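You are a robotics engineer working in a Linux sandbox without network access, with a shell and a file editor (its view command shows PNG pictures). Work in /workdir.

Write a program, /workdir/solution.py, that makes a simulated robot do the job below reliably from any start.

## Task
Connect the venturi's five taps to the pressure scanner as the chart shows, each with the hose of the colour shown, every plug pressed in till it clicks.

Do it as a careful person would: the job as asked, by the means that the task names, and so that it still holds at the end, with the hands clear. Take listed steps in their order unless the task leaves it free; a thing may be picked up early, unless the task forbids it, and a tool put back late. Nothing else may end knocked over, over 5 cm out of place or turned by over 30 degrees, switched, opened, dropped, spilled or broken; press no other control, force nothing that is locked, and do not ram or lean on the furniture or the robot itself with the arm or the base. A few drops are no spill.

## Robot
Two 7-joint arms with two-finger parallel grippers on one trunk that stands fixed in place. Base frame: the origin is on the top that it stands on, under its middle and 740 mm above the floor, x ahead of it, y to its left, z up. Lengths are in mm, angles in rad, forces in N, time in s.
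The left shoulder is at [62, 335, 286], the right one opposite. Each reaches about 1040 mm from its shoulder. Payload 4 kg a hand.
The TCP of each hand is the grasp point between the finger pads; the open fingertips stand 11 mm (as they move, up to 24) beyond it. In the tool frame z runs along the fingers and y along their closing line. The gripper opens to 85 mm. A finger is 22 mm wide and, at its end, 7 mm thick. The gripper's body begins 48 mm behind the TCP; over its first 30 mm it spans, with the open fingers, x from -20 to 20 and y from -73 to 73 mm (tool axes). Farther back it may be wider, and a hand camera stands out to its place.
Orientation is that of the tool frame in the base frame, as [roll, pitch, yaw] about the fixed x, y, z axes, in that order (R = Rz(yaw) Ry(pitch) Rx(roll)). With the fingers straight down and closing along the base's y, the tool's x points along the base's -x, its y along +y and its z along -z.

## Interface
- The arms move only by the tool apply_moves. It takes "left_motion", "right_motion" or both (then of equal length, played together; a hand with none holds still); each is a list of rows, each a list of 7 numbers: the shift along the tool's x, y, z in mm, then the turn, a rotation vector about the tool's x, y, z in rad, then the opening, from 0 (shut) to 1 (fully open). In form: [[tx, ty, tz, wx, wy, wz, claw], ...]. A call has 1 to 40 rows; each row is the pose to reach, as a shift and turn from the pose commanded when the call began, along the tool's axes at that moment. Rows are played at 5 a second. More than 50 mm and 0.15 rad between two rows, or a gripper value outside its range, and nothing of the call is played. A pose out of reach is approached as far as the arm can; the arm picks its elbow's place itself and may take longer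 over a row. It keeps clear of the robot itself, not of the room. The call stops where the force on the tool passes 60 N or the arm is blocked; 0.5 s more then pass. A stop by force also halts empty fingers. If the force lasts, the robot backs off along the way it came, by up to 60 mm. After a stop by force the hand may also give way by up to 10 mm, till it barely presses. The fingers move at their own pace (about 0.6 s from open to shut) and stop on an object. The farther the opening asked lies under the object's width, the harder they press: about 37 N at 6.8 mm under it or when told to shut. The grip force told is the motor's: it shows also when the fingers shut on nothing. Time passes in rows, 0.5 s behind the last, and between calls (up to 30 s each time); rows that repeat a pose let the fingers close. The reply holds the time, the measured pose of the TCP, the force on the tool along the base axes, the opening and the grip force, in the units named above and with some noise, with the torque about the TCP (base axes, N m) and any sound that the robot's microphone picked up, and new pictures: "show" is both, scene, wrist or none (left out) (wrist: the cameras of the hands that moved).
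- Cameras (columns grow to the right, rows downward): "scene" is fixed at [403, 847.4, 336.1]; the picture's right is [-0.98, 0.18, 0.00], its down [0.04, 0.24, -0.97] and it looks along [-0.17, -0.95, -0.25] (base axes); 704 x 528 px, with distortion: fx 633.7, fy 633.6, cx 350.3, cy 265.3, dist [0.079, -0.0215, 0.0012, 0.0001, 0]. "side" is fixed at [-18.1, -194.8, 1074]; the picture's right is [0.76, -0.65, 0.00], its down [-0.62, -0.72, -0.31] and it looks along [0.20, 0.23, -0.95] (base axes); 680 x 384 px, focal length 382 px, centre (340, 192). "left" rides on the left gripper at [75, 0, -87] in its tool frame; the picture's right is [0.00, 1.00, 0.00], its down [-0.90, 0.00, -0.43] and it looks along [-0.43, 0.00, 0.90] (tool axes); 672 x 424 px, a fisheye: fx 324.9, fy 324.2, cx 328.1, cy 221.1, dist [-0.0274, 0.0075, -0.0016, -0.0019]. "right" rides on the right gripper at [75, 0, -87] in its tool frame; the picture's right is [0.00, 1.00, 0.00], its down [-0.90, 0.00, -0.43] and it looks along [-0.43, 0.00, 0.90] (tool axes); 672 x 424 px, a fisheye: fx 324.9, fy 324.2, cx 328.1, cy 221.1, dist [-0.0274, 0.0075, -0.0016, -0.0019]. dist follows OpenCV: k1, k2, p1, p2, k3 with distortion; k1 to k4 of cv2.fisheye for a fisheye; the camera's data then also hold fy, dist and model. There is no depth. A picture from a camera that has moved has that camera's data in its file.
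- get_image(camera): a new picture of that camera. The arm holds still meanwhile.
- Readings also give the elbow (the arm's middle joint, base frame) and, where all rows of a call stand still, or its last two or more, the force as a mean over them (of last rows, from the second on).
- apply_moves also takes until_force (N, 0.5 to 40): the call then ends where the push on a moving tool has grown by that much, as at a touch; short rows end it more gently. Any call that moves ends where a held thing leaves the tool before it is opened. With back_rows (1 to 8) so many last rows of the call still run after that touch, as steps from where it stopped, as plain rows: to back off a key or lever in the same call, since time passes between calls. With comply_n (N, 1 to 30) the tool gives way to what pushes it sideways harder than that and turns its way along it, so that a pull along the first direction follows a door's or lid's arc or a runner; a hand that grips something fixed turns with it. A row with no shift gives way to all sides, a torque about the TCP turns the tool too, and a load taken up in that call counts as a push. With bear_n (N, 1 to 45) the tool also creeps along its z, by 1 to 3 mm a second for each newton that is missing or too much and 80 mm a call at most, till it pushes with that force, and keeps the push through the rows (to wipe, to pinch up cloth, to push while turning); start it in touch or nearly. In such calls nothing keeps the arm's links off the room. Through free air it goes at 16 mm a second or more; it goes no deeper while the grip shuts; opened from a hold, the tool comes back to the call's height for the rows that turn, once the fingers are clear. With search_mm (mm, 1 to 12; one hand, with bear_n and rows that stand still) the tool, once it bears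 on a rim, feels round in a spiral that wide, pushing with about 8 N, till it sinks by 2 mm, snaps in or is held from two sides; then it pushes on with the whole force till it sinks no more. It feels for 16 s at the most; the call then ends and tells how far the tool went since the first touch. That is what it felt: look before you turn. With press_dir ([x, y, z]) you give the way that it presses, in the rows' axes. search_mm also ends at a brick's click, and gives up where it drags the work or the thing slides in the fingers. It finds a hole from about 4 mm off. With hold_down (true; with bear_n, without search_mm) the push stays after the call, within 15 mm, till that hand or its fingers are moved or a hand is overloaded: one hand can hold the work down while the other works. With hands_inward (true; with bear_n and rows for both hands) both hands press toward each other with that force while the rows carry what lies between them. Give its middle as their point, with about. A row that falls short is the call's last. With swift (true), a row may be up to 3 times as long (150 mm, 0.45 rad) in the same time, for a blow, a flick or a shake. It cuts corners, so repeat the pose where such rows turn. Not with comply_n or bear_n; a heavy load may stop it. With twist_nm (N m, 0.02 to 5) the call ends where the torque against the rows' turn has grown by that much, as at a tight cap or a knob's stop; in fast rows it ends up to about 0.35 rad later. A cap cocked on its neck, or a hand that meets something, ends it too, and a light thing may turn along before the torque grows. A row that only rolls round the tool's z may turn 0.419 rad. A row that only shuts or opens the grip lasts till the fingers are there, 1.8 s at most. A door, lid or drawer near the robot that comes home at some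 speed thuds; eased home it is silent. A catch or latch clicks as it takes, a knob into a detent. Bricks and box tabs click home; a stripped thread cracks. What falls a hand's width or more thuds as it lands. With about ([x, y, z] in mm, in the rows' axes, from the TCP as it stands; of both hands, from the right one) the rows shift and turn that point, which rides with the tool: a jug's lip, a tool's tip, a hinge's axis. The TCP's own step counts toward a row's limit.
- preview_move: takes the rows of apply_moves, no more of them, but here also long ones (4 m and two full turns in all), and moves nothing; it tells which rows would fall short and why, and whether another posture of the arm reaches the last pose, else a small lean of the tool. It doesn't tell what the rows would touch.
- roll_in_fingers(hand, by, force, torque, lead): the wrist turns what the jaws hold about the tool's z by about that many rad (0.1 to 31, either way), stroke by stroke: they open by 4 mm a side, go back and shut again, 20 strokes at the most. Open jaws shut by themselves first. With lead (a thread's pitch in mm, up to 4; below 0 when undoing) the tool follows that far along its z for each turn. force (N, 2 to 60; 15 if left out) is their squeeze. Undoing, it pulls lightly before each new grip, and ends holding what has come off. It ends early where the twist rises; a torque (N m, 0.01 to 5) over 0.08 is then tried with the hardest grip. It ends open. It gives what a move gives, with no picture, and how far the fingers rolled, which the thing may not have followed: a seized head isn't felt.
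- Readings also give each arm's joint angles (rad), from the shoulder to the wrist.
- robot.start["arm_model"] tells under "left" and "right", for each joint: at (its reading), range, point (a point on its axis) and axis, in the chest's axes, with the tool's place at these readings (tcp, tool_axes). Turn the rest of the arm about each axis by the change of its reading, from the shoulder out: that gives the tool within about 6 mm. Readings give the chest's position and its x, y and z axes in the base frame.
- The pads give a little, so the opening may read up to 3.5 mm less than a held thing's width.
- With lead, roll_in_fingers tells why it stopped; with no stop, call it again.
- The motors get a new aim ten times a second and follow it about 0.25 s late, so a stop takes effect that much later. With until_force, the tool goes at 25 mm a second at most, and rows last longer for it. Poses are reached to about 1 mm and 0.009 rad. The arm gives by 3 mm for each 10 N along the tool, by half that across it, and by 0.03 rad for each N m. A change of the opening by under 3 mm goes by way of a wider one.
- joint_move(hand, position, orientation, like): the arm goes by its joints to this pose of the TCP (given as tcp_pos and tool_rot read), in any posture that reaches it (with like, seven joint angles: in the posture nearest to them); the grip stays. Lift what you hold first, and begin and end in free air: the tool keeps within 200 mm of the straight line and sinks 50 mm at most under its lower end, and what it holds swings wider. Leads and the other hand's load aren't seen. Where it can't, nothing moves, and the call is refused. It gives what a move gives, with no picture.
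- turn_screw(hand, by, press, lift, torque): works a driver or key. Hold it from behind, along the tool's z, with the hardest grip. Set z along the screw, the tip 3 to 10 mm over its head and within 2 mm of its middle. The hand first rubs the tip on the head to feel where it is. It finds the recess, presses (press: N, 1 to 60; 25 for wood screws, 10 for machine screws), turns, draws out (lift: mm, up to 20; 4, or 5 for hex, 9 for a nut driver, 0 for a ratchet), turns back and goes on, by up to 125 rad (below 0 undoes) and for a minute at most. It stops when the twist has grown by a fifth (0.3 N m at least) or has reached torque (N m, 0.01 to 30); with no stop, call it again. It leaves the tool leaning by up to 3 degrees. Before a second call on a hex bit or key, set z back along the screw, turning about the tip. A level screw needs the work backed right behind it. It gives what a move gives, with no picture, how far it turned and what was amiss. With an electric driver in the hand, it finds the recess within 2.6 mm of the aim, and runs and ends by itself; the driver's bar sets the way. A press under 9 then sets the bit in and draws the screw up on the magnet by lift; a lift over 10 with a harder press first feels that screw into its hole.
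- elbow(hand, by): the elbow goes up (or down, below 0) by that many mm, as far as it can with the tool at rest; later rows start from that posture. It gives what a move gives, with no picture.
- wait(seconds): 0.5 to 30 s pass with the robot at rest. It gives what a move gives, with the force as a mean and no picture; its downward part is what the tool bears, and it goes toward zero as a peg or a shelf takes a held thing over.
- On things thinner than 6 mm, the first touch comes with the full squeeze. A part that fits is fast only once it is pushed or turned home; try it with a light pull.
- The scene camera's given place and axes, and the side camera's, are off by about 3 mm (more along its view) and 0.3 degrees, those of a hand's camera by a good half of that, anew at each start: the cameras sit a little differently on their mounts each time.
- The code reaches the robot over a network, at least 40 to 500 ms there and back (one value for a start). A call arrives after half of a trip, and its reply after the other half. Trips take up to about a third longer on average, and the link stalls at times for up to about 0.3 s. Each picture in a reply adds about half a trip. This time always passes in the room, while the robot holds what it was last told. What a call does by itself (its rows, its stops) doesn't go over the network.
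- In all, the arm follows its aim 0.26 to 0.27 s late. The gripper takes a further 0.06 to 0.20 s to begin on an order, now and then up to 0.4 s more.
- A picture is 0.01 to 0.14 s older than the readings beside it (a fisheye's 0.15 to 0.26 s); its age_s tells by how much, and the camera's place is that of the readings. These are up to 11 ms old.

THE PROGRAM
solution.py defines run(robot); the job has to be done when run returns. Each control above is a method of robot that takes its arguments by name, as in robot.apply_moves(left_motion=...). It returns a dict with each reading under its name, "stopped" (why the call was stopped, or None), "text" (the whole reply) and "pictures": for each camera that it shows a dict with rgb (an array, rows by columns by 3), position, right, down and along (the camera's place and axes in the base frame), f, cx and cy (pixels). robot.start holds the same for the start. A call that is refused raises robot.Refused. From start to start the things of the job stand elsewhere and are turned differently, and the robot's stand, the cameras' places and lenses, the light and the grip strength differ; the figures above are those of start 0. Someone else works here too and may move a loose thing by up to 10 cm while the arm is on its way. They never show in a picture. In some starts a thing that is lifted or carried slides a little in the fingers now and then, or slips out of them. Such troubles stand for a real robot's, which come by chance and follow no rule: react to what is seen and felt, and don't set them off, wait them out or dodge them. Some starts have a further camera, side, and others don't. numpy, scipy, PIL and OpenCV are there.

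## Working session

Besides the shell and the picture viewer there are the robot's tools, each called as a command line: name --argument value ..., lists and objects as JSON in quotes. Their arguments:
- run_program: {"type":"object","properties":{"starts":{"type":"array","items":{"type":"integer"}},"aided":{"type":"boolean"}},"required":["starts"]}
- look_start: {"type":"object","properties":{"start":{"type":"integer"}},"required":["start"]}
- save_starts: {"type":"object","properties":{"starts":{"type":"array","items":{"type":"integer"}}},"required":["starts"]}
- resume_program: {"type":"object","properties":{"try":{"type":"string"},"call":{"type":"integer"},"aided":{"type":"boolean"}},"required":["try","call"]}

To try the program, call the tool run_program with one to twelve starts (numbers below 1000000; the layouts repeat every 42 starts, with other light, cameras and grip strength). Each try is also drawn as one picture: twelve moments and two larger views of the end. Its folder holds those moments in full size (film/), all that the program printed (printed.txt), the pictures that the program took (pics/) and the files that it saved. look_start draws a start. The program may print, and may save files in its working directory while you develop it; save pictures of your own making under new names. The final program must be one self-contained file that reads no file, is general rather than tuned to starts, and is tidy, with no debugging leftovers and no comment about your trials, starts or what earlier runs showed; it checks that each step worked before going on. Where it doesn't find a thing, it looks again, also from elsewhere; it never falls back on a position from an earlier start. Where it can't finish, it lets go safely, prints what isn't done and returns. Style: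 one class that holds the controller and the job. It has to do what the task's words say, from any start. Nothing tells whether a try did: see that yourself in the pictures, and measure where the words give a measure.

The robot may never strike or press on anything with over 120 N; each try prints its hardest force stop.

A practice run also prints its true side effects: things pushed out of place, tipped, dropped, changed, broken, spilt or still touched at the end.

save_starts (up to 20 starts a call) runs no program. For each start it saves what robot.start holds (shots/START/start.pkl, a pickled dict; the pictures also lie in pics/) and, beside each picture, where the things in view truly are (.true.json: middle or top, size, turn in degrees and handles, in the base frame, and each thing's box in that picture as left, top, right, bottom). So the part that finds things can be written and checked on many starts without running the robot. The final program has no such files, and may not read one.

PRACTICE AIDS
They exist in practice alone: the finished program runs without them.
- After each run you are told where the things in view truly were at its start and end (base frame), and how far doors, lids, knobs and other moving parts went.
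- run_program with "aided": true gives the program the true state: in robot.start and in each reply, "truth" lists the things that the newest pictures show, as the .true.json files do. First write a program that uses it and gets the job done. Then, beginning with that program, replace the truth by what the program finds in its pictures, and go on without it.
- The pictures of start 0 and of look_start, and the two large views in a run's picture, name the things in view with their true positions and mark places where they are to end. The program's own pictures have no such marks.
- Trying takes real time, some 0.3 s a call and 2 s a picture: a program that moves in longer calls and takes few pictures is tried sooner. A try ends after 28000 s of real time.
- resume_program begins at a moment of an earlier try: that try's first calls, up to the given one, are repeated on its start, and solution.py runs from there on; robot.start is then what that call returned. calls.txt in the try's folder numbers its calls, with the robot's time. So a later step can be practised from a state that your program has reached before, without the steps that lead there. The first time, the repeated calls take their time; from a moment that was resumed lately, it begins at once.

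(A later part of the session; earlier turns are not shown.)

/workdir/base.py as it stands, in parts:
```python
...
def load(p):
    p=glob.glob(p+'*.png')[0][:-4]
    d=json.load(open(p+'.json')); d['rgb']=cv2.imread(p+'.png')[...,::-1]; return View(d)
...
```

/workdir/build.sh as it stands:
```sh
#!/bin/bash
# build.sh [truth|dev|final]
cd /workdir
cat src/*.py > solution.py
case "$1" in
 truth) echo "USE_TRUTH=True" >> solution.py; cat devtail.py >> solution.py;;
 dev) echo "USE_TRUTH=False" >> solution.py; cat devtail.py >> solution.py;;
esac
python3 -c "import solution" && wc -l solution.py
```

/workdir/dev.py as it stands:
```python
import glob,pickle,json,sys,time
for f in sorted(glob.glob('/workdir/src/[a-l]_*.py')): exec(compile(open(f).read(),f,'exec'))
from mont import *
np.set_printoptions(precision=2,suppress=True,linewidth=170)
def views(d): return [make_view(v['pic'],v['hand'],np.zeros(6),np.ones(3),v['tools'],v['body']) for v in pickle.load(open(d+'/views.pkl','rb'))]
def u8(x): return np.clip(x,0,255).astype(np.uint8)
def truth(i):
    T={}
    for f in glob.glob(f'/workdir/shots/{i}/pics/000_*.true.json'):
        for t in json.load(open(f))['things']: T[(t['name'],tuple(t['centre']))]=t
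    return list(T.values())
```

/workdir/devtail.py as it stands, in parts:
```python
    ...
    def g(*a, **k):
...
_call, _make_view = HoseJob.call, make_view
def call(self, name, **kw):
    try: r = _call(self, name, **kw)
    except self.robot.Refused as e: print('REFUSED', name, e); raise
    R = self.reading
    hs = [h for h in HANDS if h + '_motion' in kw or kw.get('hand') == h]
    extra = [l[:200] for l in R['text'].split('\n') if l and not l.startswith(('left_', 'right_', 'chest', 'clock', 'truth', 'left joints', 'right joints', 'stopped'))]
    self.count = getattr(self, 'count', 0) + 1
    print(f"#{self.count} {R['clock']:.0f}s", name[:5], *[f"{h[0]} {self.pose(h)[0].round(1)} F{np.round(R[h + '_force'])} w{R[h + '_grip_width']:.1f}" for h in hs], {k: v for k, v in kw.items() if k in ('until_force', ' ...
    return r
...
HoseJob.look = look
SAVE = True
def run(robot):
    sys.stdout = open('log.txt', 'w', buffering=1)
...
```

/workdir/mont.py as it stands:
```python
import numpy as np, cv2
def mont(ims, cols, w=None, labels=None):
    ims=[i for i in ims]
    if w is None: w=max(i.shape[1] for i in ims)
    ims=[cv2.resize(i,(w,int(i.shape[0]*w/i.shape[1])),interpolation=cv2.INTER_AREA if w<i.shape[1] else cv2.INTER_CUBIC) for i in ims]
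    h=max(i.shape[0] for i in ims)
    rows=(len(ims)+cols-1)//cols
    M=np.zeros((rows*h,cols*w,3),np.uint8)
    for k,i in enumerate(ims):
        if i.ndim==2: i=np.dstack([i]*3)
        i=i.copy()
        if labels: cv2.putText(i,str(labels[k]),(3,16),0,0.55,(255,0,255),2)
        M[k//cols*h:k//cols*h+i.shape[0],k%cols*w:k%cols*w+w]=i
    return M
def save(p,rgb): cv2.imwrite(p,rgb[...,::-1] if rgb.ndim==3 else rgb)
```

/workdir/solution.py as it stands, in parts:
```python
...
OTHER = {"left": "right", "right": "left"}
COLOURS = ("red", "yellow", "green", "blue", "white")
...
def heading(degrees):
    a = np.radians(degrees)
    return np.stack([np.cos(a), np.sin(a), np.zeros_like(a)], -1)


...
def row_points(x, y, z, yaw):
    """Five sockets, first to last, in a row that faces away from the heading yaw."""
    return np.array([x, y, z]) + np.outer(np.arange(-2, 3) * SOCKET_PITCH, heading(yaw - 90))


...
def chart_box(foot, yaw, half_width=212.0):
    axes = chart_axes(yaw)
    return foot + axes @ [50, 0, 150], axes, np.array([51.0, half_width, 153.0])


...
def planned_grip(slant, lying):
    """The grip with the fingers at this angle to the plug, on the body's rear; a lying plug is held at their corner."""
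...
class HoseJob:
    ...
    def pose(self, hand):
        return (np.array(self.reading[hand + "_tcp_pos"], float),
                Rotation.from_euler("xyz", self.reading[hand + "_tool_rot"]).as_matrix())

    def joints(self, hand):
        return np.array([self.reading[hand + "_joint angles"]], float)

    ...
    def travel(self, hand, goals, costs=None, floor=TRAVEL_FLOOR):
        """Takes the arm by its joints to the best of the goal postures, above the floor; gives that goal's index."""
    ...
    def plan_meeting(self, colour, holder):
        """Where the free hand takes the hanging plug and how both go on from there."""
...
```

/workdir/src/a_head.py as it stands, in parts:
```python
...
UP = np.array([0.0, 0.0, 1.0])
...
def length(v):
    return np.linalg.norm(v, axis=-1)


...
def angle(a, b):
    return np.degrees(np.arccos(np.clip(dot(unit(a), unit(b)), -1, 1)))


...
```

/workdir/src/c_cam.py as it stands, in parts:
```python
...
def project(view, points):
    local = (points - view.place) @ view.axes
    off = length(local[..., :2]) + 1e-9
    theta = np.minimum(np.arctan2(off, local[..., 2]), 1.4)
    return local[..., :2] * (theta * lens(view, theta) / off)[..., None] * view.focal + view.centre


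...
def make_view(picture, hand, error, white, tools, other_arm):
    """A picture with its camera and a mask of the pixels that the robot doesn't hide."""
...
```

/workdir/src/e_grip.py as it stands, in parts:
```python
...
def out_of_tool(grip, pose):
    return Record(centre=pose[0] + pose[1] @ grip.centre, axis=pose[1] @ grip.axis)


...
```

View /workdir/tmp/a.png

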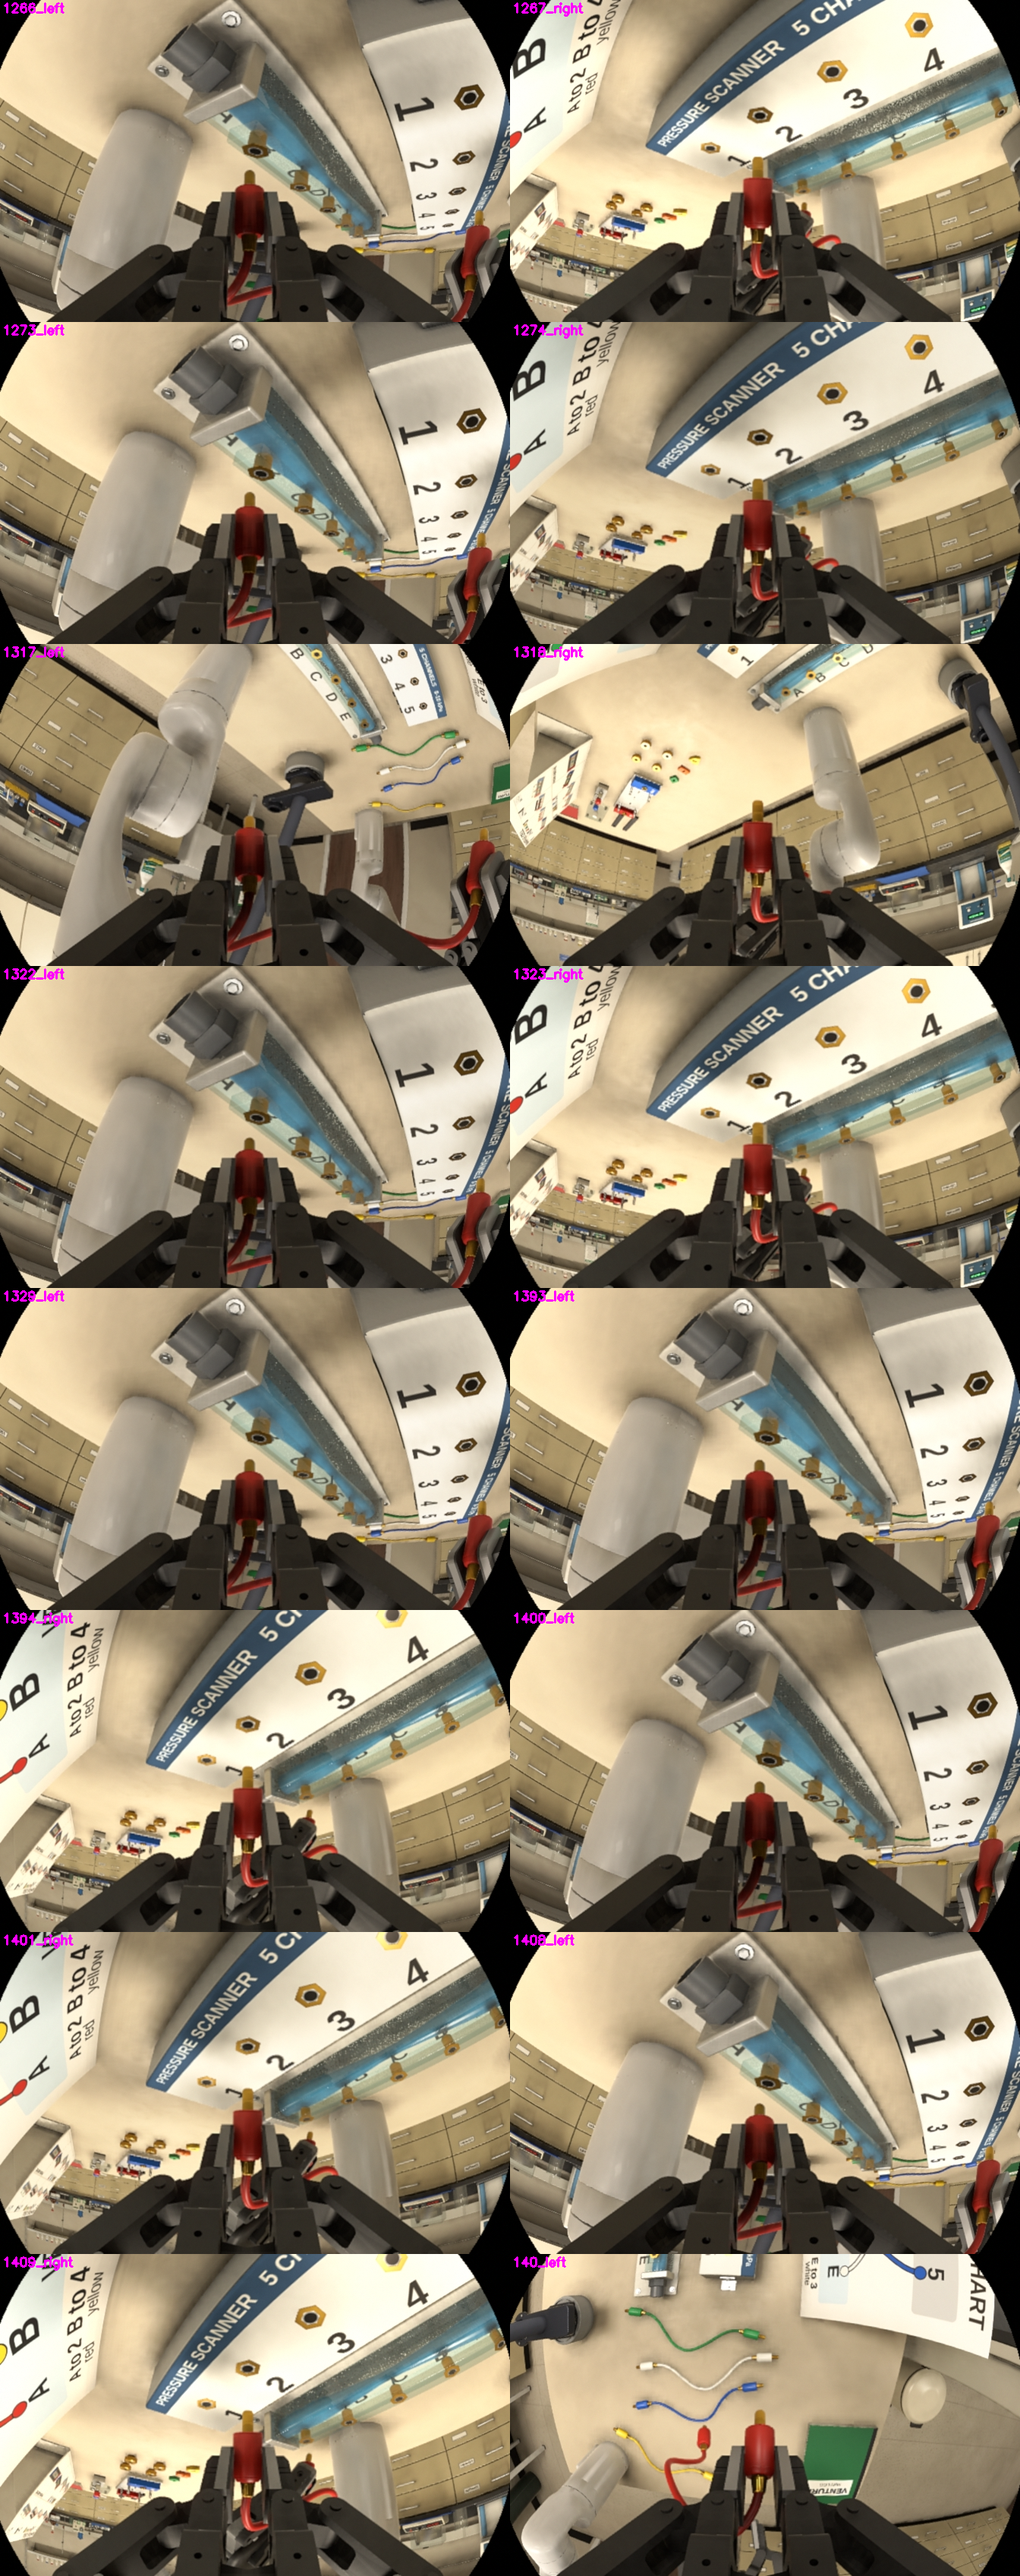

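```bash
cd /workdir && cat > brief.sh <<'EOF'
#!/bin/bash
# one line per step
python3 - "$@" <<'PY'
import sys,re
for d in sys.argv[1:]:
    t='0s';out=[];n='#0'
    for l in open(d+'/log.txt'):
        m=re.match(r'(#\d+) (\d+s)',l)
        if m:
            n,t=m.groups()
            for s in re.findall(r"heard: ([^']*)",l): out.append('<'+s[:30]+'>')
            if 'bear_n' in l: out.append('search')
            if 'STOP' in l and 'as was asked' not in l and 'bear_n' not in l: out.append('['+n+l[l.index('STOP')+4:][:110].strip()+']')
        elif l.startswith('>>'):
            w=l.split(); a=' '.join(w[2:]).strip('[]')
            out.append(('\n ' if w[1]=='pick' else '')+f"{w[1].split('_')[0]}({a if w[1]=='pick' else a.split(' ')[-1][:1]}){n}@{t}")
        elif 'plan_meeting' in l: out.append('c='+re.search(r'cost=([\d.]+)',l)[1])
        elif not l.startswith('  ='): out.append('!!'+l.strip()[:150])
    print(d,' '.join(out))
PY
EOF
chmod +x brief.sh; ./brief.sh runs/009_start1; grep -h adjust_rows runs/009_start*/log.txt | sed 's/.*-> //'; grep -B3 -A1 snap runs/009_start1/log.txt | grep -v held_plug | sed 's/STOP stopped in row \([0-9]*\).*tool go[t ]*/STOP\1/' | cut -c1-150 | head -40
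```

```text
runs/009_start1 
 pick(red)#49@114s take(r)#67@154s c=1.30 plug(r)#97@193s press(l)#101@202s <snap> search press(r)#115@223s <snap> search 
 pick(white)#132@253s take(l)#151@292s c=5.20 plug(w)#180@336s press(l)#184@343s !!white hose: a plug did not click recover()#212@390s plug(w)#213@395s press(l)#217@402s !!white hose: a plug did not click recover()#245@449s plug(w)#246@454s press(l)#250@461s <snap> search press(r)#257@472s <snap> search 
 pick(yellow)#274@505s take(l)#296@555s c=4.36 plug(y)#344@611s press(l)#348@620s !!yellow hose: a plug did not click recover()#376@666s plug(y)#377@671s press(l)#381@677s <snap> search press(r)#409@723s !!yellow hose: a plug did not click recover()#437@771s <pop> plug(y)#438@776s press(l)#442@783s <snap> search press(r)#449@794s !!yellow hose: a plug did not click recover()#477@842s <pop> plug(y)#478@847s let(l)#478@847s take(r)#482@851s c=2.53 plug(y)#513@900s press(l)#517@908s <snap> search press(r)#545@955s <snap> search 
 pick(green)#555@975s take(r)#572@1010s c=0.54 plug(g)#601@1048s press(l)#605@1057s <snap> search press(r)#612@1068s !!green hose: a plug did not click recover()#640@1117s <pop> plug(g)#641@1122s press(l)#645@1128s !!green hose: a plug did not click recover()#673@1173s plug(g)#674@1178s press(l)#678@1185s <snap> search press(r)#699@1218s <snap> search 
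 pick(blue)#709@1237s take(l)#728@1278s c=4.79 plug(b)#756@1321s press(l)#760@1328s !!blue hose: a plug did not click recover()#788@1375s plug(b)#789@1380s press(l)#793@1386s <snap> search press(r)#807@1408s <snap> search !!END ['red', 'white', 'yellow', 'green', 'blue'] 1437.3
[[[205.75 210.69  49.72  -0.18] [325.77 210.31  48.02  -0.19]] {left:[-0.18 -0.19  2.61  0.   -0.    0.  ] right:[ 0.35 -0.58 -2.53  0.    0.01 -0.  ]} [4 5 6 6 4 6 6 6 6 6]] (1.0s)
[[[254.69 161.1   50.79  -0.14] [374.64 160.86  48.87  -0.13]] {left:[-0.9  -0.19  1.49 -0.   -0.    0.  ] right:[ 1.06  0.33 -1.27  0.   -0.    0.  ]} [6 5 6 6 5 6 6 6 6 6]] (1.1s)
[[[254.72 209.12  50.18  -0.13] [374.83 208.86  48.73  -0.06]] {left:[-1.05  2.45 -3.51 -0.    0.   -0.  ] right:[ 0.5  -1.64  5.32 -0.   -0.    0.  ]} [5 6 5 6 3 6 6 6 6 6]] (1.0s)
#113 217s apply l [379.1 220.7  99.3] F[ 0. -0.  0.] w16.2   
#114 220s apply l [380.1 220.4  91.6] F[ 2. -2. -0.] w16.2 {'until_force': 6} STOP11
  = height_of [left] -> 9.77 (0.0s)
#115 223s apply l [381.  220.2  80.8] F[ 1. -1.  0.] w16.2 {'bear_n': 16} STOP stopped in row 10 (left hand): it sank and bears again, or is held from
  = height_of [left] -> -0.93 (0.0s)
--
#127 240s apply r [242.  260.4  96.2] F[-1.  1. -0.] w16.0   
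#128 243s apply r [241.1 260.6  90.5] F[-1.  0.  1.] w16.0 {'until_force': 6} STOP9
  = height_of [right] -> 9.93 (0.0s)
#129 247s apply r [240.6 259.   78.9] F[0. 0. 1.] w16.0 {'bear_n': 16} STOP stopped in row 10 (right hand): it sank and bears again, or is held from t
  = height_of [right] -> -0.79 (0.0s)
--
#255 465s apply l [242.9  38.8  97.1] F[1. 0. 1.] w16.5   
#256 468s apply l [242.2  39.8  91.2] F[ 4. -1.  2.] w16.0 {'until_force': 6} STOP10
  = height_of [left] -> 9.94 (0.0s)
#257 472s apply l [243.7  37.8  79.9] F[ 1. -0.  1.] w16.5 {'bear_n': 16} STOP stopped in row 10 (left hand): it sank and bears again, or is held from
  = height_of [left] -> -1.03 (0.0s)
--
#269 488s apply r [375.2 151.2  97.3] F[-1.  0. -0.] w15.6   
#270 491s apply r [375.3 150.5  89.8] F[ 1. -3.  0.] w15.6 {'until_force': 6} STOP stopped in row 13 (right hand): the force on the tool changed by as
  = height_of [right] -> 9.24 (0.0s)
#271 499s apply r [374.9 150.5  79.6] F[ 0. -0. -1.] w15.6 {'bear_n': 16} STOP stopped in row 10 (right hand): it sank and bears again, or is held fro
  = height_of [right] -> -0.73 (0.0s)
--
#407 716s apply l [246.3 201.1  95. ] F[-0.  0.  0.] w16.0   
#408 719s apply l [245.2 200.8  89.5] F[1. 0. 0.] w16.0 {'until_force': 6} STOP9
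  = height_of [left] -> 10.28 (0.0s)
#409 723s apply l [246. 199.  78.] F[-1.  0.  1.] w16.0 {'bear_n': 16} STOP stopped in row 10 (left hand): it sank and bears again, or is held from tw
  = height_of [left] -> -0.60 (0.0s)
--
#447 787s apply l [245.3 201.   95.3] F[-0.  0. -1.] w16.0   
#448 790s apply l [245.9 200.3  86.6] F[ 2. -3.  1.] w16.0 {'until_force': 6} STOP12
  = height_of [left] -> 7.29 (0.0s)
#449 794s apply l [246.2 198.4  77.3] F[-0.  2.  2.] w16.0 {'bear_n': 16} STOP stopped in row 10 (left hand): it sank and bears again, or is held from
  = height_of [left] -> -1.10 (0.0s)
--
#543 948s apply l [377.3  97.7 104.9] F[-1.  0.  0.] w15.5   
#544 952s apply l [378.3  96.5  96.4] F[ 2.  0. -0.] w15.9 {'until_force': 6} STOP12
  = height_of [left] -> 8.90 (0.0s)
#545 955s apply l [379.4  96.1  86.1] F[-0.  0.  0.] w15.9 {'bear_n': 16} STOP stopped in row 10 (left hand): it sank and bears again, or is held from
```

View /workdir/runs/009_start1/film.png

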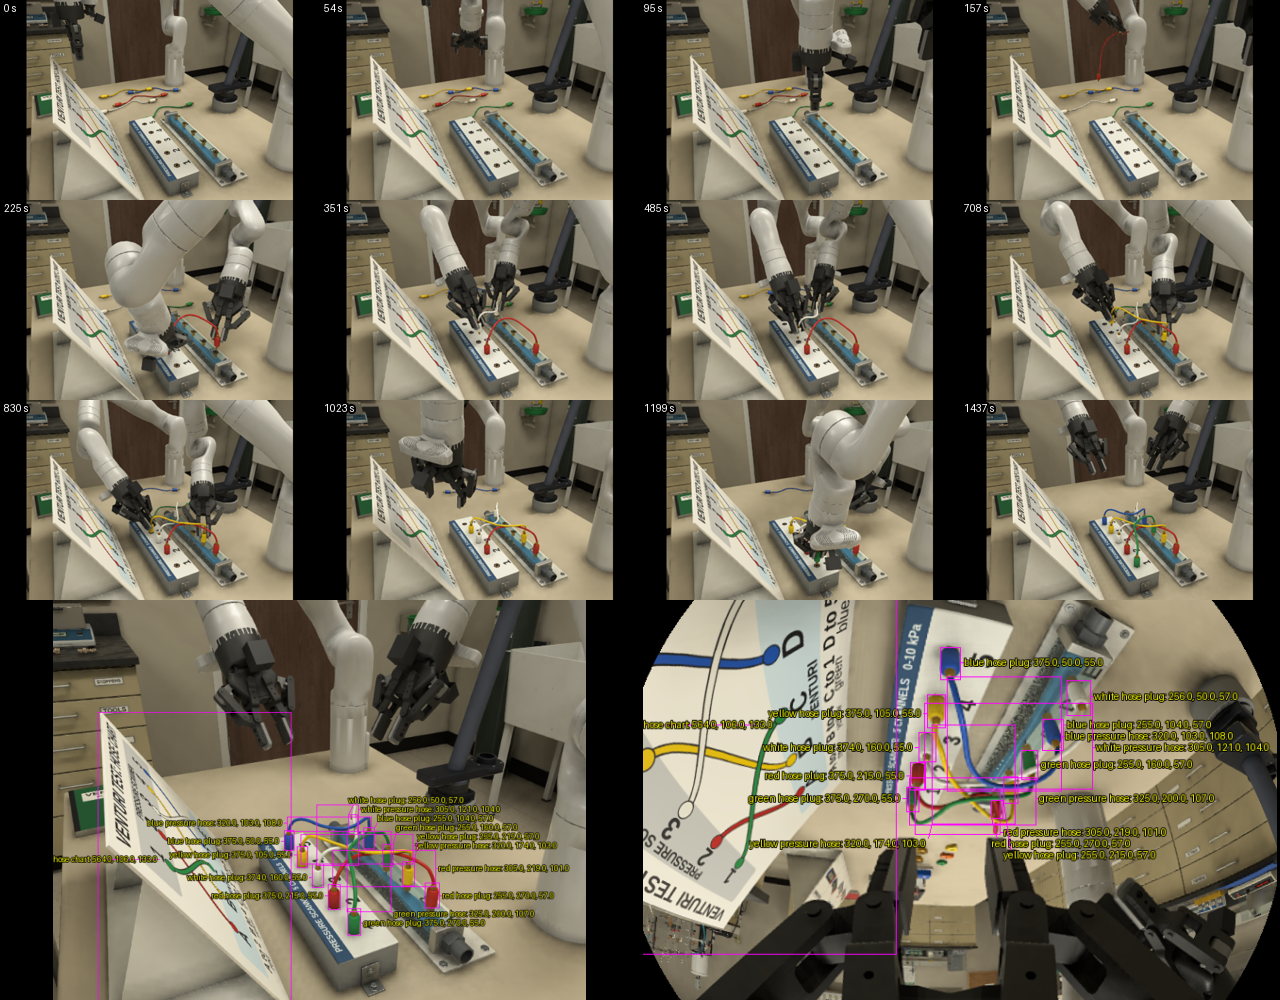

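```bash
cd /workdir && grep -n '14[4-9]\.[0-9] s\|15[0-2]\.[0-9] s' runs/009_start2/calls.txt | grep -v '^[0-9][0-9][0-9][0-9]' | head -12; sed -n 5,14p runs/009_start2/calls.txt; grep -c REFUSED runs/009_start*/log.txt
python3 - <<'EOF'
s=open('devtail.py').read()
s=s.replace('''    try: r = _call(self, name, **kw)
    except self.robot.Refused as e: print('REFUSED', name, e); raise''','''    if self.reading['clock'] - self.robot.start['clock'] > SIM_CAP: raise SystemError('cap')
    try: r = _call(self, name, **kw)
    except self.robot.Refused as e:
        print('REFUSED', name, e, *([self.joints(kw['hand'])[0].tolist(), np.round(kw['like'], 3).tolist(), self.joints(OTHER[kw['hand']])[0].tolist(), kw['hand']] if 'like' in kw else [])); raise''')
s=s.replace("SAVE = True","SAVE = True\nSIM_CAP = 1100")
open('devtail.py','w').write(s)
EOF
./build.sh truth; cat >> solution.py <<'EOF'
def run(robot):
    sys.stdout = open('log.txt', 'w', buffering=1)
    j=HoseJob(robot); j.claw={'right':0,'left':70/85}; j.held['right']=planned_grip(42,True)
    x,y=255,210
    T,P=row_points(x,y,50.7,0),row_points(x+120,y,49.2,0)
    j.sockets={c:(T[a],P[b]) for c,(a,b) in zip(COLOURS,[(0,1),(1,3),(2,0),(3,4),(4,2)])}
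    I=np.eye(3)
    j.boxes=[chart_box(np.array([559,262,0.])-96.5*heading(6),6.),(np.array([x,y,25.]),I,np.array([25,180,28.])),(np.array([x+120,y,25.]),I,np.array([42,150,25.]))]
    j.rig_box=(np.array([x+55,y,0.]),I,np.array([110,190,50.]))
    print(j.joints('right'),j.pose('right'))
    for k in range(3):
        m=j.plan_meeting('red','right'); print(m.start)
        try: j.travel('right',m.start['right'],floor=260); break
        except RuntimeError as e: print(e)
EOF
```

```text
63:63 145.8 s apply_moves
64:64 149.1 s joint_move
65:65 151.9 s apply_moves
66:66 152.2 s get_image
5 13.8 s joint_move
6 17.1 s joint_move
7 20.3 s joint_move
8 21.6 s wait
9 21.9 s get_image
10 25.3 s joint_move
11 27.6 s joint_move
12 28.9 s wait
13 29.2 s get_image
14 32.7 s joint_move
runs/009_start0/log.txt:0
runs/009_start1/log.txt:0
runs/009_start2/log.txt:140
1214 solution.py
```

resume_program --try "runs/009_start2" --call 64 --aided true

```text
start 2: the program ran to its end; ended at 159 s after 12 calls; force stops 0; side effects: vt red hose a is still touched; picture: runs/010_start2/film.png
truly, at the start (base frame, mm): red pressure hose middle [202.0, -36.0, 5.0]; red hose plug middle [102.0, 27.0, 8.0], turned -109.0 degrees; red hose plug middle [319.0, -50.0, 9.0], turned -110.0 degrees; yellow pressure hose middle [245.0, -285.0, 4.0]; yellow hose plug middle [132.0, -256.0, 8.0], turned -91.0 degrees; yellow hose plug middle [360.0, -261.0, 8.0], turned -91.0 degrees; green pressure hose middle [288.0, -44.0, 4.0]; green hose plug middle [183.0, 8.0, 8.0], turned -103.0 degrees; green hose plug middle [405.0, -44.0, 8.0], turned -103.0 degrees; blue pressure hose middle [334.0, -202.0, 4.0]; blue hose plug middle [221.0, -168.0, 8.0], turned -94.0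 degrees; blue hose plug middle [449.0, -182.0, 8.0], turned -94.0 degrees; white pressure hose middle [293.0, -91.0, 6.0]; white hose plug middle [198.0, -29.0, 9.0], turned -112.0 degrees; white hose plug middle [407.0, -88.0, 8.0], turned -99.0 degrees; venturi logbook middle [628.0, -290.0, 7.0], turned -177.0 degrees
truly, at the end (base frame, mm): red pressure hose middle [356.0, 143.0, 259.0]; red hose plug middle [338.0, 214.0, 343.0], turned -151.0 degrees; red hose plug middle [373.0, 114.0, 139.0], turned 164.0 degrees; yellow pressure hose middle [245.0, -285.0, 4.0]; yellow hose plug middle [132.0, -256.0, 8.0], turned -91.0 degrees; yellow hose plug middle [360.0, -261.0, 8.0], turned -91.0 degrees; green pressure hose middle [287.0, -44.0, 4.0]; green hose plug middle [183.0, 9.0, 8.0], turned -104.0 degrees; green hose plug middle [405.0, -44.0, 8.0], turned -103.0 degrees; blue pressure hose middle [334.0, -202.0, 4.0]; blue hose plug middle [221.0, -168.0, 8.0], turned -94.0 degrees; blue hose plug middle [449.0, -182.0, 8.0], turned -94.0 degrees; white pressure hose middle [285.0, -70.0, 4.0]; white hose plug middle [183.0, -10.0, 8.0], turned -105.0 degrees; white hose plug middle [403.0, -89.0, 8.0], turned -115.0 degrees; hose chart middle [559.0, 262.0, 133.0], turned -84.0 degrees
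```

```bash
cd /workdir; d=$(ls -d runs/010*); cut -c1-330 $d/log.txt | head -30; python3 -c "
import pickle
m=pickle.load(open('shots/2/start.pkl','rb'))['arm_model']['right']; print(m['range'])"
```

```text
[[ 0.4   0.34 -0.42  1.75  2.1  -0.67 -0.84]] (array([341.6, 189. , 357.8]), array([[-0.66,  0.75, -0.07],
       [ 0.39,  0.42,  0.82],
       [ 0.64,  0.51, -0.57]]))
  = plan_meeting [red right] -> {cost=2.83 socket={right:[375.  265.   49.2] left:[255.  320.   50.7]} lean={right:300.00 left:60.00} yaw=72.00 spot=[400. -90. 180.]} (2.0s)
{'right': array([[ 0.01,  0.35, -0.58,  1.3 ,  0.19,  1.54, -1.4 ]]), 'left': array([[-0.26,  0.66, -0.9 ,  1.67, -0.15,  0.91, -1.66]])}
REFUSED joint_move it found no way there; nothing moved [0.403, 0.342, -0.419, 1.754, 2.1, -0.668, -0.845] [0.272, 0.345, -0.472, 1.602, 1.463, 0.07, -1.032] [-0.691, 0.03, -0.098, 1.595, 0.002, 1.517, -0.976] right
REFUSED joint_move it found no way there; nothing moved [0.403, 0.342, -0.419, 1.754, 2.1, -0.668, -0.845] [0.272, 0.345, -0.472, 1.602, 1.463, 0.07, -1.032] [-0.691, 0.03, -0.098, 1.595, 0.002, 1.517, -0.976] right
REFUSED joint_move it found no way there; nothing moved [0.403, 0.342, -0.419, 1.754, 2.1, -0.668, -0.845] [0.272, 0.345, -0.472, 1.602, 1.463, 0.07, -1.032] [-0.691, 0.03, -0.098, 1.595, 0.002, 1.517, -0.976] right
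REFUSED joint_move it found no way there; nothing moved [0.403, 0.342, -0.419, 1.754, 2.1, -0.668, -0.845] [0.272, 0.345, -0.472, 1.602, 1.463, 0.07, -1.032] [-0.691, 0.03, -0.098, 1.595, 0.002, 1.517, -0.976] right
the right arm refuses to go there
  = plan_meeting [red right] -> {cost=2.83 socket={right:[375.  265.   49.2] left:[255.  320.   50.7]} lean={right:300.00 left:60.00} yaw=72.00 spot=[400. -90. 180.]} (2.0s)
{'right': array([[ 0.01,  0.35, -0.58,  1.3 ,  0.19,  1.54, -1.4 ]]), 'left': array([[-0.26,  0.66, -0.9 ,  1.67, -0.15,  0.91, -1.66]])}
REFUSED joint_move it found no way there; nothing moved [0.403, 0.342, -0.419, 1.754, 2.1, -0.668, -0.845] [0.272, 0.345, -0.472, 1.602, 1.463, 0.07, -1.032] [-0.691, 0.03, -0.098, 1.595, 0.002, 1.517, -0.976] right
REFUSED joint_move it found no way there; nothing moved [0.403, 0.342, -0.419, 1.754, 2.1, -0.668, -0.845] [0.272, 0.345, -0.472, 1.602, 1.463, 0.07, -1.032] [-0.691, 0.03, -0.098, 1.595, 0.002, 1.517, -0.976] right
REFUSED joint_move it found no way there; nothing moved [0.403, 0.342, -0.419, 1.754, 2.1, -0.668, -0.845] [0.272, 0.345, -0.472, 1.602, 1.463, 0.07, -1.032] [-0.691, 0.03, -0.098, 1.595, 0.002, 1.517, -0.976] right
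REFUSED joint_move it found no way there; nothing moved [0.403, 0.342, -0.419, 1.754, 2.1, -0.668, -0.845] [0.272, 0.345, -0.472, 1.602, 1.463, 0.07, -1.032] [-0.691, 0.03, -0.098, 1.595, 0.002, 1.517, -0.976] right
the right arm refuses to go there
  = plan_meeting [red right] -> {cost=2.83 socket={right:[375.  265.   49.2] left:[255.  320.   50.7]} lean={right:300.00 left:60.00} yaw=72.00 spot=[400. -90. 180.]} (1.9s)
{'right': array([[ 0.01,  0.35, -0.58,  1.3 ,  0.19,  1.54, -1.4 ]]), 'left': array([[-0.26,  0.66, -0.9 ,  1.67, -0.15,  0.91, -1.66]])}
REFUSED joint_move it found no way there; nothing moved [0.403, 0.342, -0.419, 1.754, 2.1, -0.668, -0.845] [0.272, 0.345, -0.472, 1.602, 1.463, 0.07, -1.032] [-0.691, 0.03, -0.098, 1.595, 0.002, 1.517, -0.976] right
REFUSED joint_move it found no way there; nothing moved [0.403, 0.342, -0.419, 1.754, 2.1, -0.668, -0.845] [0.272, 0.345, -0.472, 1.602, 1.463, 0.07, -1.032] [-0.691, 0.03, -0.098, 1.595, 0.002, 1.517, -0.976] right
REFUSED joint_move it found no way there; nothing moved [0.403, 0.342, -0.419, 1.754, 2.1, -0.668, -0.845] [0.272, 0.345, -0.472, 1.602, 1.463, 0.07, -1.032] [-0.691, 0.03, -0.098, 1.595, 0.002, 1.517, -0.976] right
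REFUSED joint_move it found no way there; nothing moved [0.403, 0.342, -0.419, 1.754, 2.1, -0.668, -0.845] [0.272, 0.345, -0.472, 1.602, 1.463, 0.07, -1.032] [-0.691, 0.03, -0.098, 1.595, 0.002, 1.517, -0.976] right
the right arm refuses to go there
[[-3.05433, 3.05433], [-2.19911, 2.19911], [-3.05433, 3.05433], [0.03491, 2.53073], [-3.05433, 3.05433], [-2.04204, 2.04204], [-3.05433, 3.05433]]
```

```bash
cd /workdir && cat >> dev.py <<'EOF'
def load(d,n):
    args,tr=pickle.load(open(f'/workdir/runs/{d}/v{n:04d}.pkl','rb')); v=make_view(*args); v.truth=tr; v.n=n; return v
def calls(d):
    out=[]
    with open(f'/workdir/runs/{d}/vision.pkl','rb') as f:
        while 1:
            try: out.append(pickle.load(f))
            except EOFError: return out
def nums(a): return [x[1] for x in (a if isinstance(a,list) else [a])]
def crop(v,c,mm=40,size=200,img=None,marks=()):
    p=project(v,c); r=mm/length(c-v.place)*v.focal[0]; k=size/(2*r)
    M=np.array([[k,0,size/2-k*p[0]],[0,k,size/2-k*p[1]]])
    im=cv2.warpAffine(u8(v.rgb)[...,::-1] if img is None else img,M,(size,size),flags=cv2.INTER_CUBIC)
    if im.ndim==2: im=np.dstack([im]*3)
    for pts,col in marks:
        for q in pts.reshape(-1,2): cv2.circle(im,np.clip((q*k+M[:,2])*16,-1e5,1e5).astype(int).tolist(),14,col,-1,cv2.LINE_AA,4)
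    return im
def tplugs(v,colour): return [t for t in v.truth if t['name']==colour+' hose plug']
EOF
python3 - <<'EOF'
from dev import *
d='009_start1'; ims=[];lab=[]
C=calls(d)
for col in ('white','yellow'):
    seen=0
    for name,a,r in C:
        if len(a)<2 or not isinstance(a[1],str) or a[1]!=col or name=='lying_plugs' or r is None: continue
        for n in nums(a[0]):
            v=load(d,n); c=r.centre if name!='held_plug' else out_of_tool(r,v.tools[a[2]][:2]).centre
            if name=='hanging_plug' and a[3] in (40,25): continue
            if seen<(24 if col=='white' else 16): ims.append(crop(v,c,45)); lab.append(f'{name[:4]}{n}{v.hand[0]}'); seen+=1
cv2.imwrite('tmp/a.png',mont(ims,8,200,lab))
EOF
```

```text
(no output)
```

View /workdir/tmp/a.png

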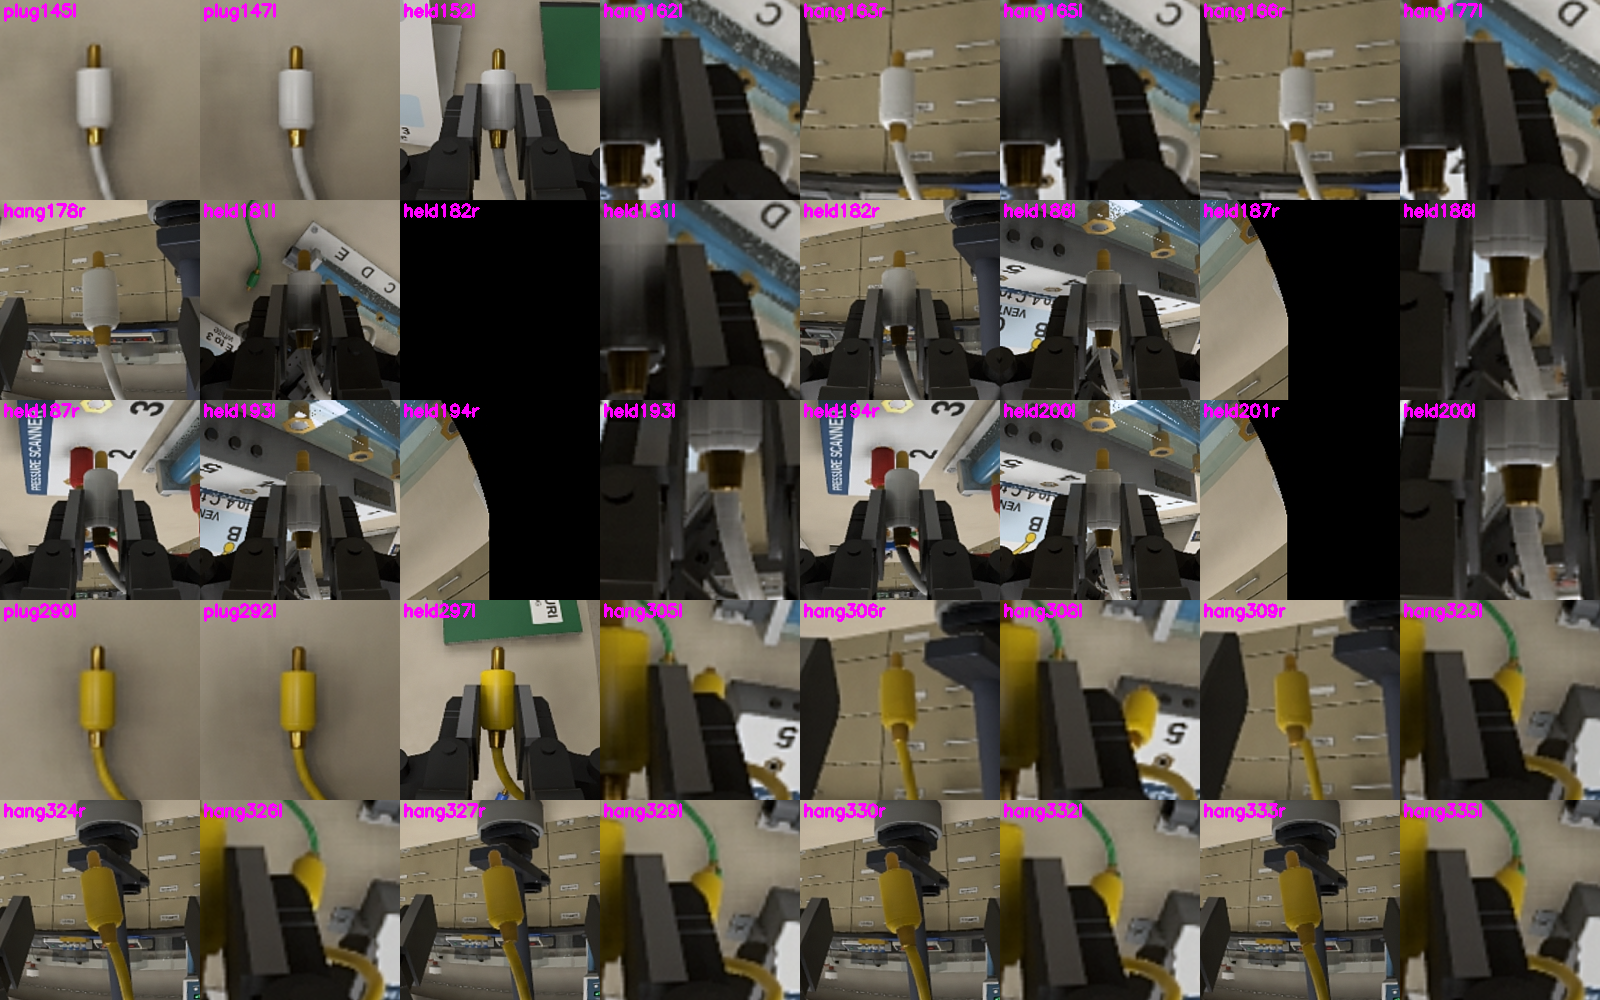

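```bash
cd /workdir && python3 - <<'EOF'
from dev import *
d='009_start1'; ims=[];lab=[]
for n,col in ((292,'yellow'),(147,'white'),(186,'white'),(330,'yellow'),(103,'red'),(607,'green'),(762,'blue'),(178,'white')):
    v=load(d,n); P=v.tools[v.hand][0]
    t=min(tplugs(v,col),key=lambda t:length(P-t['centre']))
    ims.append(crop(v,np.array(t['centre']),30,400,img=u8((v.rgb/255)**0.7*270)[...,::-1])); lab.append(n)
cv2.imwrite('tmp/a.png',mont(ims,4,400,lab))
for d in ('009_start1','009_start2'):
  last={}
  for name,a,r in calls(d):
    if name=='held_plug' and r is not None:
        v=load(d,nums(a[0])[0]); p,R=v.tools[a[2]][:2]
        c=(r.raw-p)@R; s=np.arange(0,100,.5); ax=np.c_[np.sin(np.radians(s)),0*s,np.cos(np.radians(s))]@R.T
        e=np.abs(angle(ax,-UP)-r.tilt); i0=angle(ax,-UP).argmin()
        k=(a[1],a[2])
        if k not in last or length(last[k]-c)>1.3: print(d[-1],v.n,k,c,'tilt',r.tilt,'slant',s[:i0+1][e[:i0+1].argmin()],s[i0:][e[i0:].argmin()]); last[k]=c
EOF
```

```text
Traceback (most recent call last):
  File "<stdin>", line 13, in <module>
AttributeError: 'types.SimpleNamespace' object has no attribute 'raw'
```

View /workdir/tmp/a.png

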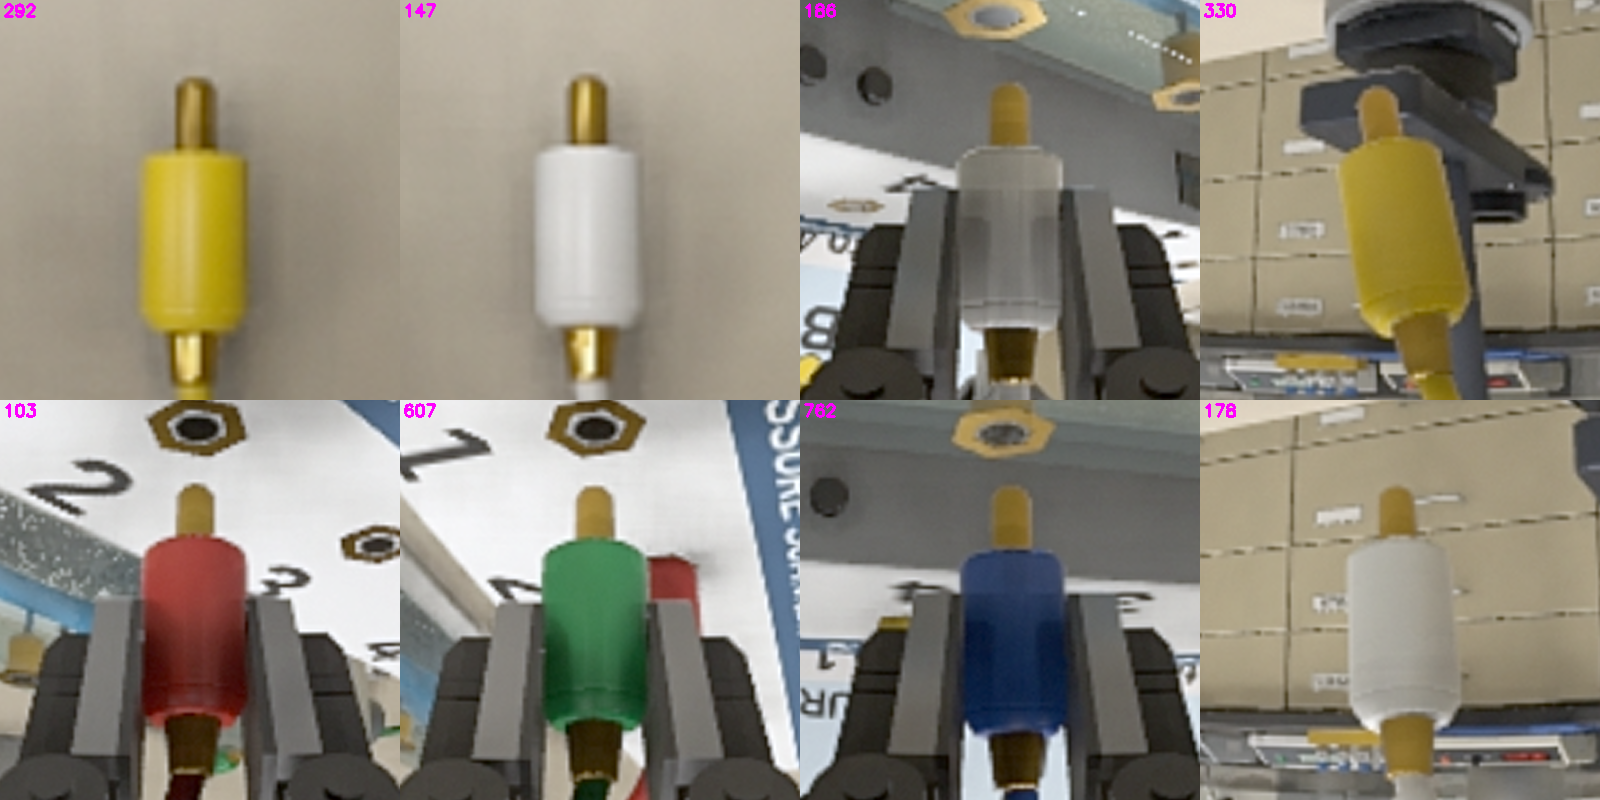

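```bash
cd /workdir && cat >> dev.py <<'EOF'
def true_grip(views,col,hand,near=None):
    p,R=views[0].tools[hand][:2]
    ts=[t for v in views for t in tplugs(v,col) if length(p-t['centre'])<50]
    if not ts: return None
    t=ts[0]; c=(t['centre']-p)@R; s=np.arange(-180,180,.5); loc=np.c_[np.sin(np.radians(s)),0*s,np.cos(np.radians(s))]; ax=loc@R.T
    hose=[h for v in views for h in v.truth if h['name']==col+' pressure hose']
    k=np.array(hose[0]['corners'],float); k=k[np.abs(length(k-t['centre'])-26).argmin()]
    e=np.abs(angle(ax,-UP)-t['tilt'])+0.1*angle(ax,t['centre']-k)
    i=e.argmin(); return Record(centre=c-6*loc[i],axis=loc[i],slant=s[i],tilt=t['tilt'],raw=c)
EOF
python3 - <<'EOF'
from dev import *
for d in ('009_start1','009_start2','009_start0'):
  last={}
  for name,a,r in calls(d)[:400]:
    if name=='held_plug' and r is not None:
        V=[load(d,n) for n in nums(a[0])]; g=true_grip(V,a[1],a[2]); k=(a[1],a[2])
        if k not in last or length(last[k].raw-g.raw)>1.4 or abs(last[k].slant-g.slant)>4: print(d[-1],V[0].n,k,g.raw,'tilt',g.tilt,'slant',g.slant); last[k]=g
        if d[-1]=='0' and V[0].n>300: break
EOF
```

```text
1 68 ('red', 'right') [ 2.    0.27 29.42] tilt 90 slant 42.0
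1 98 ('red', 'left') [ 8.   -0.07 25.05] tilt 14 slant 34.5
1 152 ('white', 'left') [ 3.53 -0.29 28.88] tilt 90 slant 42.0
1 181 ('white', 'right') [ 8.98 -0.12 24.46] tilt 13 slant 37.0
1 297 ('yellow', 'left') [ 5.11  0.63 27.45] tilt 90 slant 49.0
1 345 ('yellow', 'right') [ 7.87 -0.79 25.67] tilt 13 slant 35.5
1 357 ('yellow', 'right') [ 8.26 -0.45 27.07] tilt 2 slant 37.5
1 383 ('yellow', 'left') [ 6.25 -0.26 27.38] tilt 2 slant 51.5
1 425 ('yellow', 'right') [ 8.11 -0.55 25.66] tilt 2 slant 38.0
1 458 ('yellow', 'right') [ 9.28 -0.14 25.06] tilt 3 slant 44.0
1 472 ('yellow', 'right') [ 9.13 -0.22 24.88] tilt 1 slant 48.5
1 514 ('yellow', 'left') [13.58 -0.6  30.31] tilt 14 slant 36.0
1 514 ('yellow', 'right') [ 9.03  0.   24.92] tilt 53 slant 53.0
1 533 ('yellow', 'left') [13.99 -0.35 29.72] tilt 4 slant 40.5
1 547 ('yellow', 'left') [15.32 -0.34 28.73] tilt 1 slant 46.0
1 573 ('green', 'right') [ 2.67 -0.5  29.64] tilt 90 slant 42.0
1 602 ('green', 'left') [ 8.2  -0.24 25.72] tilt 13 slant 35.0
1 621 ('green', 'right') [ 3.37  0.04 29.51] tilt 2 slant 47.0
1 654 ('green', 'left') [ 7.53  0.54 25.73] tilt 2 slant 30.0
1 680 ('green', 'left') [ 6.99  0.3  25.65] tilt 1 slant 25.5
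1 701 ('green', 'left') [ 6.07 -0.35 26.51] tilt 2 slant 23.0
1 729 ('blue', 'left') [ 3.66 -0.38 28.29] tilt 90 slant 42.0
1 757 ('blue', 'right') [ 8.13  0.07 23.68] tilt 13 slant 35.5
1 802 ('blue', 'left') [ 2.54 -0.77 28.9 ] tilt 2 slant 36.5
2 62 ('red', 'right') [ 2.41  0.17 28.57] tilt 90 slant 42.0
0 62 ('red', 'right') [ 6.72  0.17 16.81] tilt 90 slant 90.0
0 93 ('red', 'left') [ 9.88 -0.54 26.21] tilt 13 slant 35.5
0 126 ('red', 'right') [ 8.52  0.53 24.23] tilt 12 slant 34.5
0 139 ('red', 'left') [10.2  -0.09 25.78] tilt 13 slant 46.0
0 147 ('red', 'left') [ 9.82 -0.11 25.82] tilt 16 slant 38.5
0 155 ('red', 'left') [10.16  0.3  25.36] tilt 16 slant 49.0
0 163 ('red', 'left') [ 9.8   0.13 25.07] tilt 17 slant 40.0
0 195 ('red', 'left') [ 5.05  1.48 33.25] tilt 21 slant 24.5
0 208 ('red', 'left') [ 6.61  0.1  33.82] tilt 15 slant 30.0
0 216 ('red', 'left') [ 7.98  0.24 31.5 ] tilt 12 slant 33.0
0 236 ('red', 'left') [ 8.44 -0.4  30.95] tilt 15 slant 57.5
0 244 ('red', 'left') [ 8.08 -0.15 31.22] tilt 14 slant 38.0
0 252 ('red', 'left') [ 6.57  0.56 29.94] tilt 14 slant 42.0
0 268 ('red', 'left') [ 5.92 -0.3  28.97] tilt 15 slant 37.0
0 273 ('red', 'left') [ 5.76  0.27 29.03] tilt 11 slant 46.5
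0 297 ('red', 'left') [ 5.23  0.16 28.76] tilt 11 slant 38.5
0 305 ('red', 'left') [ 3.77  0.57 28.27] tilt 14 slant 33.0
```

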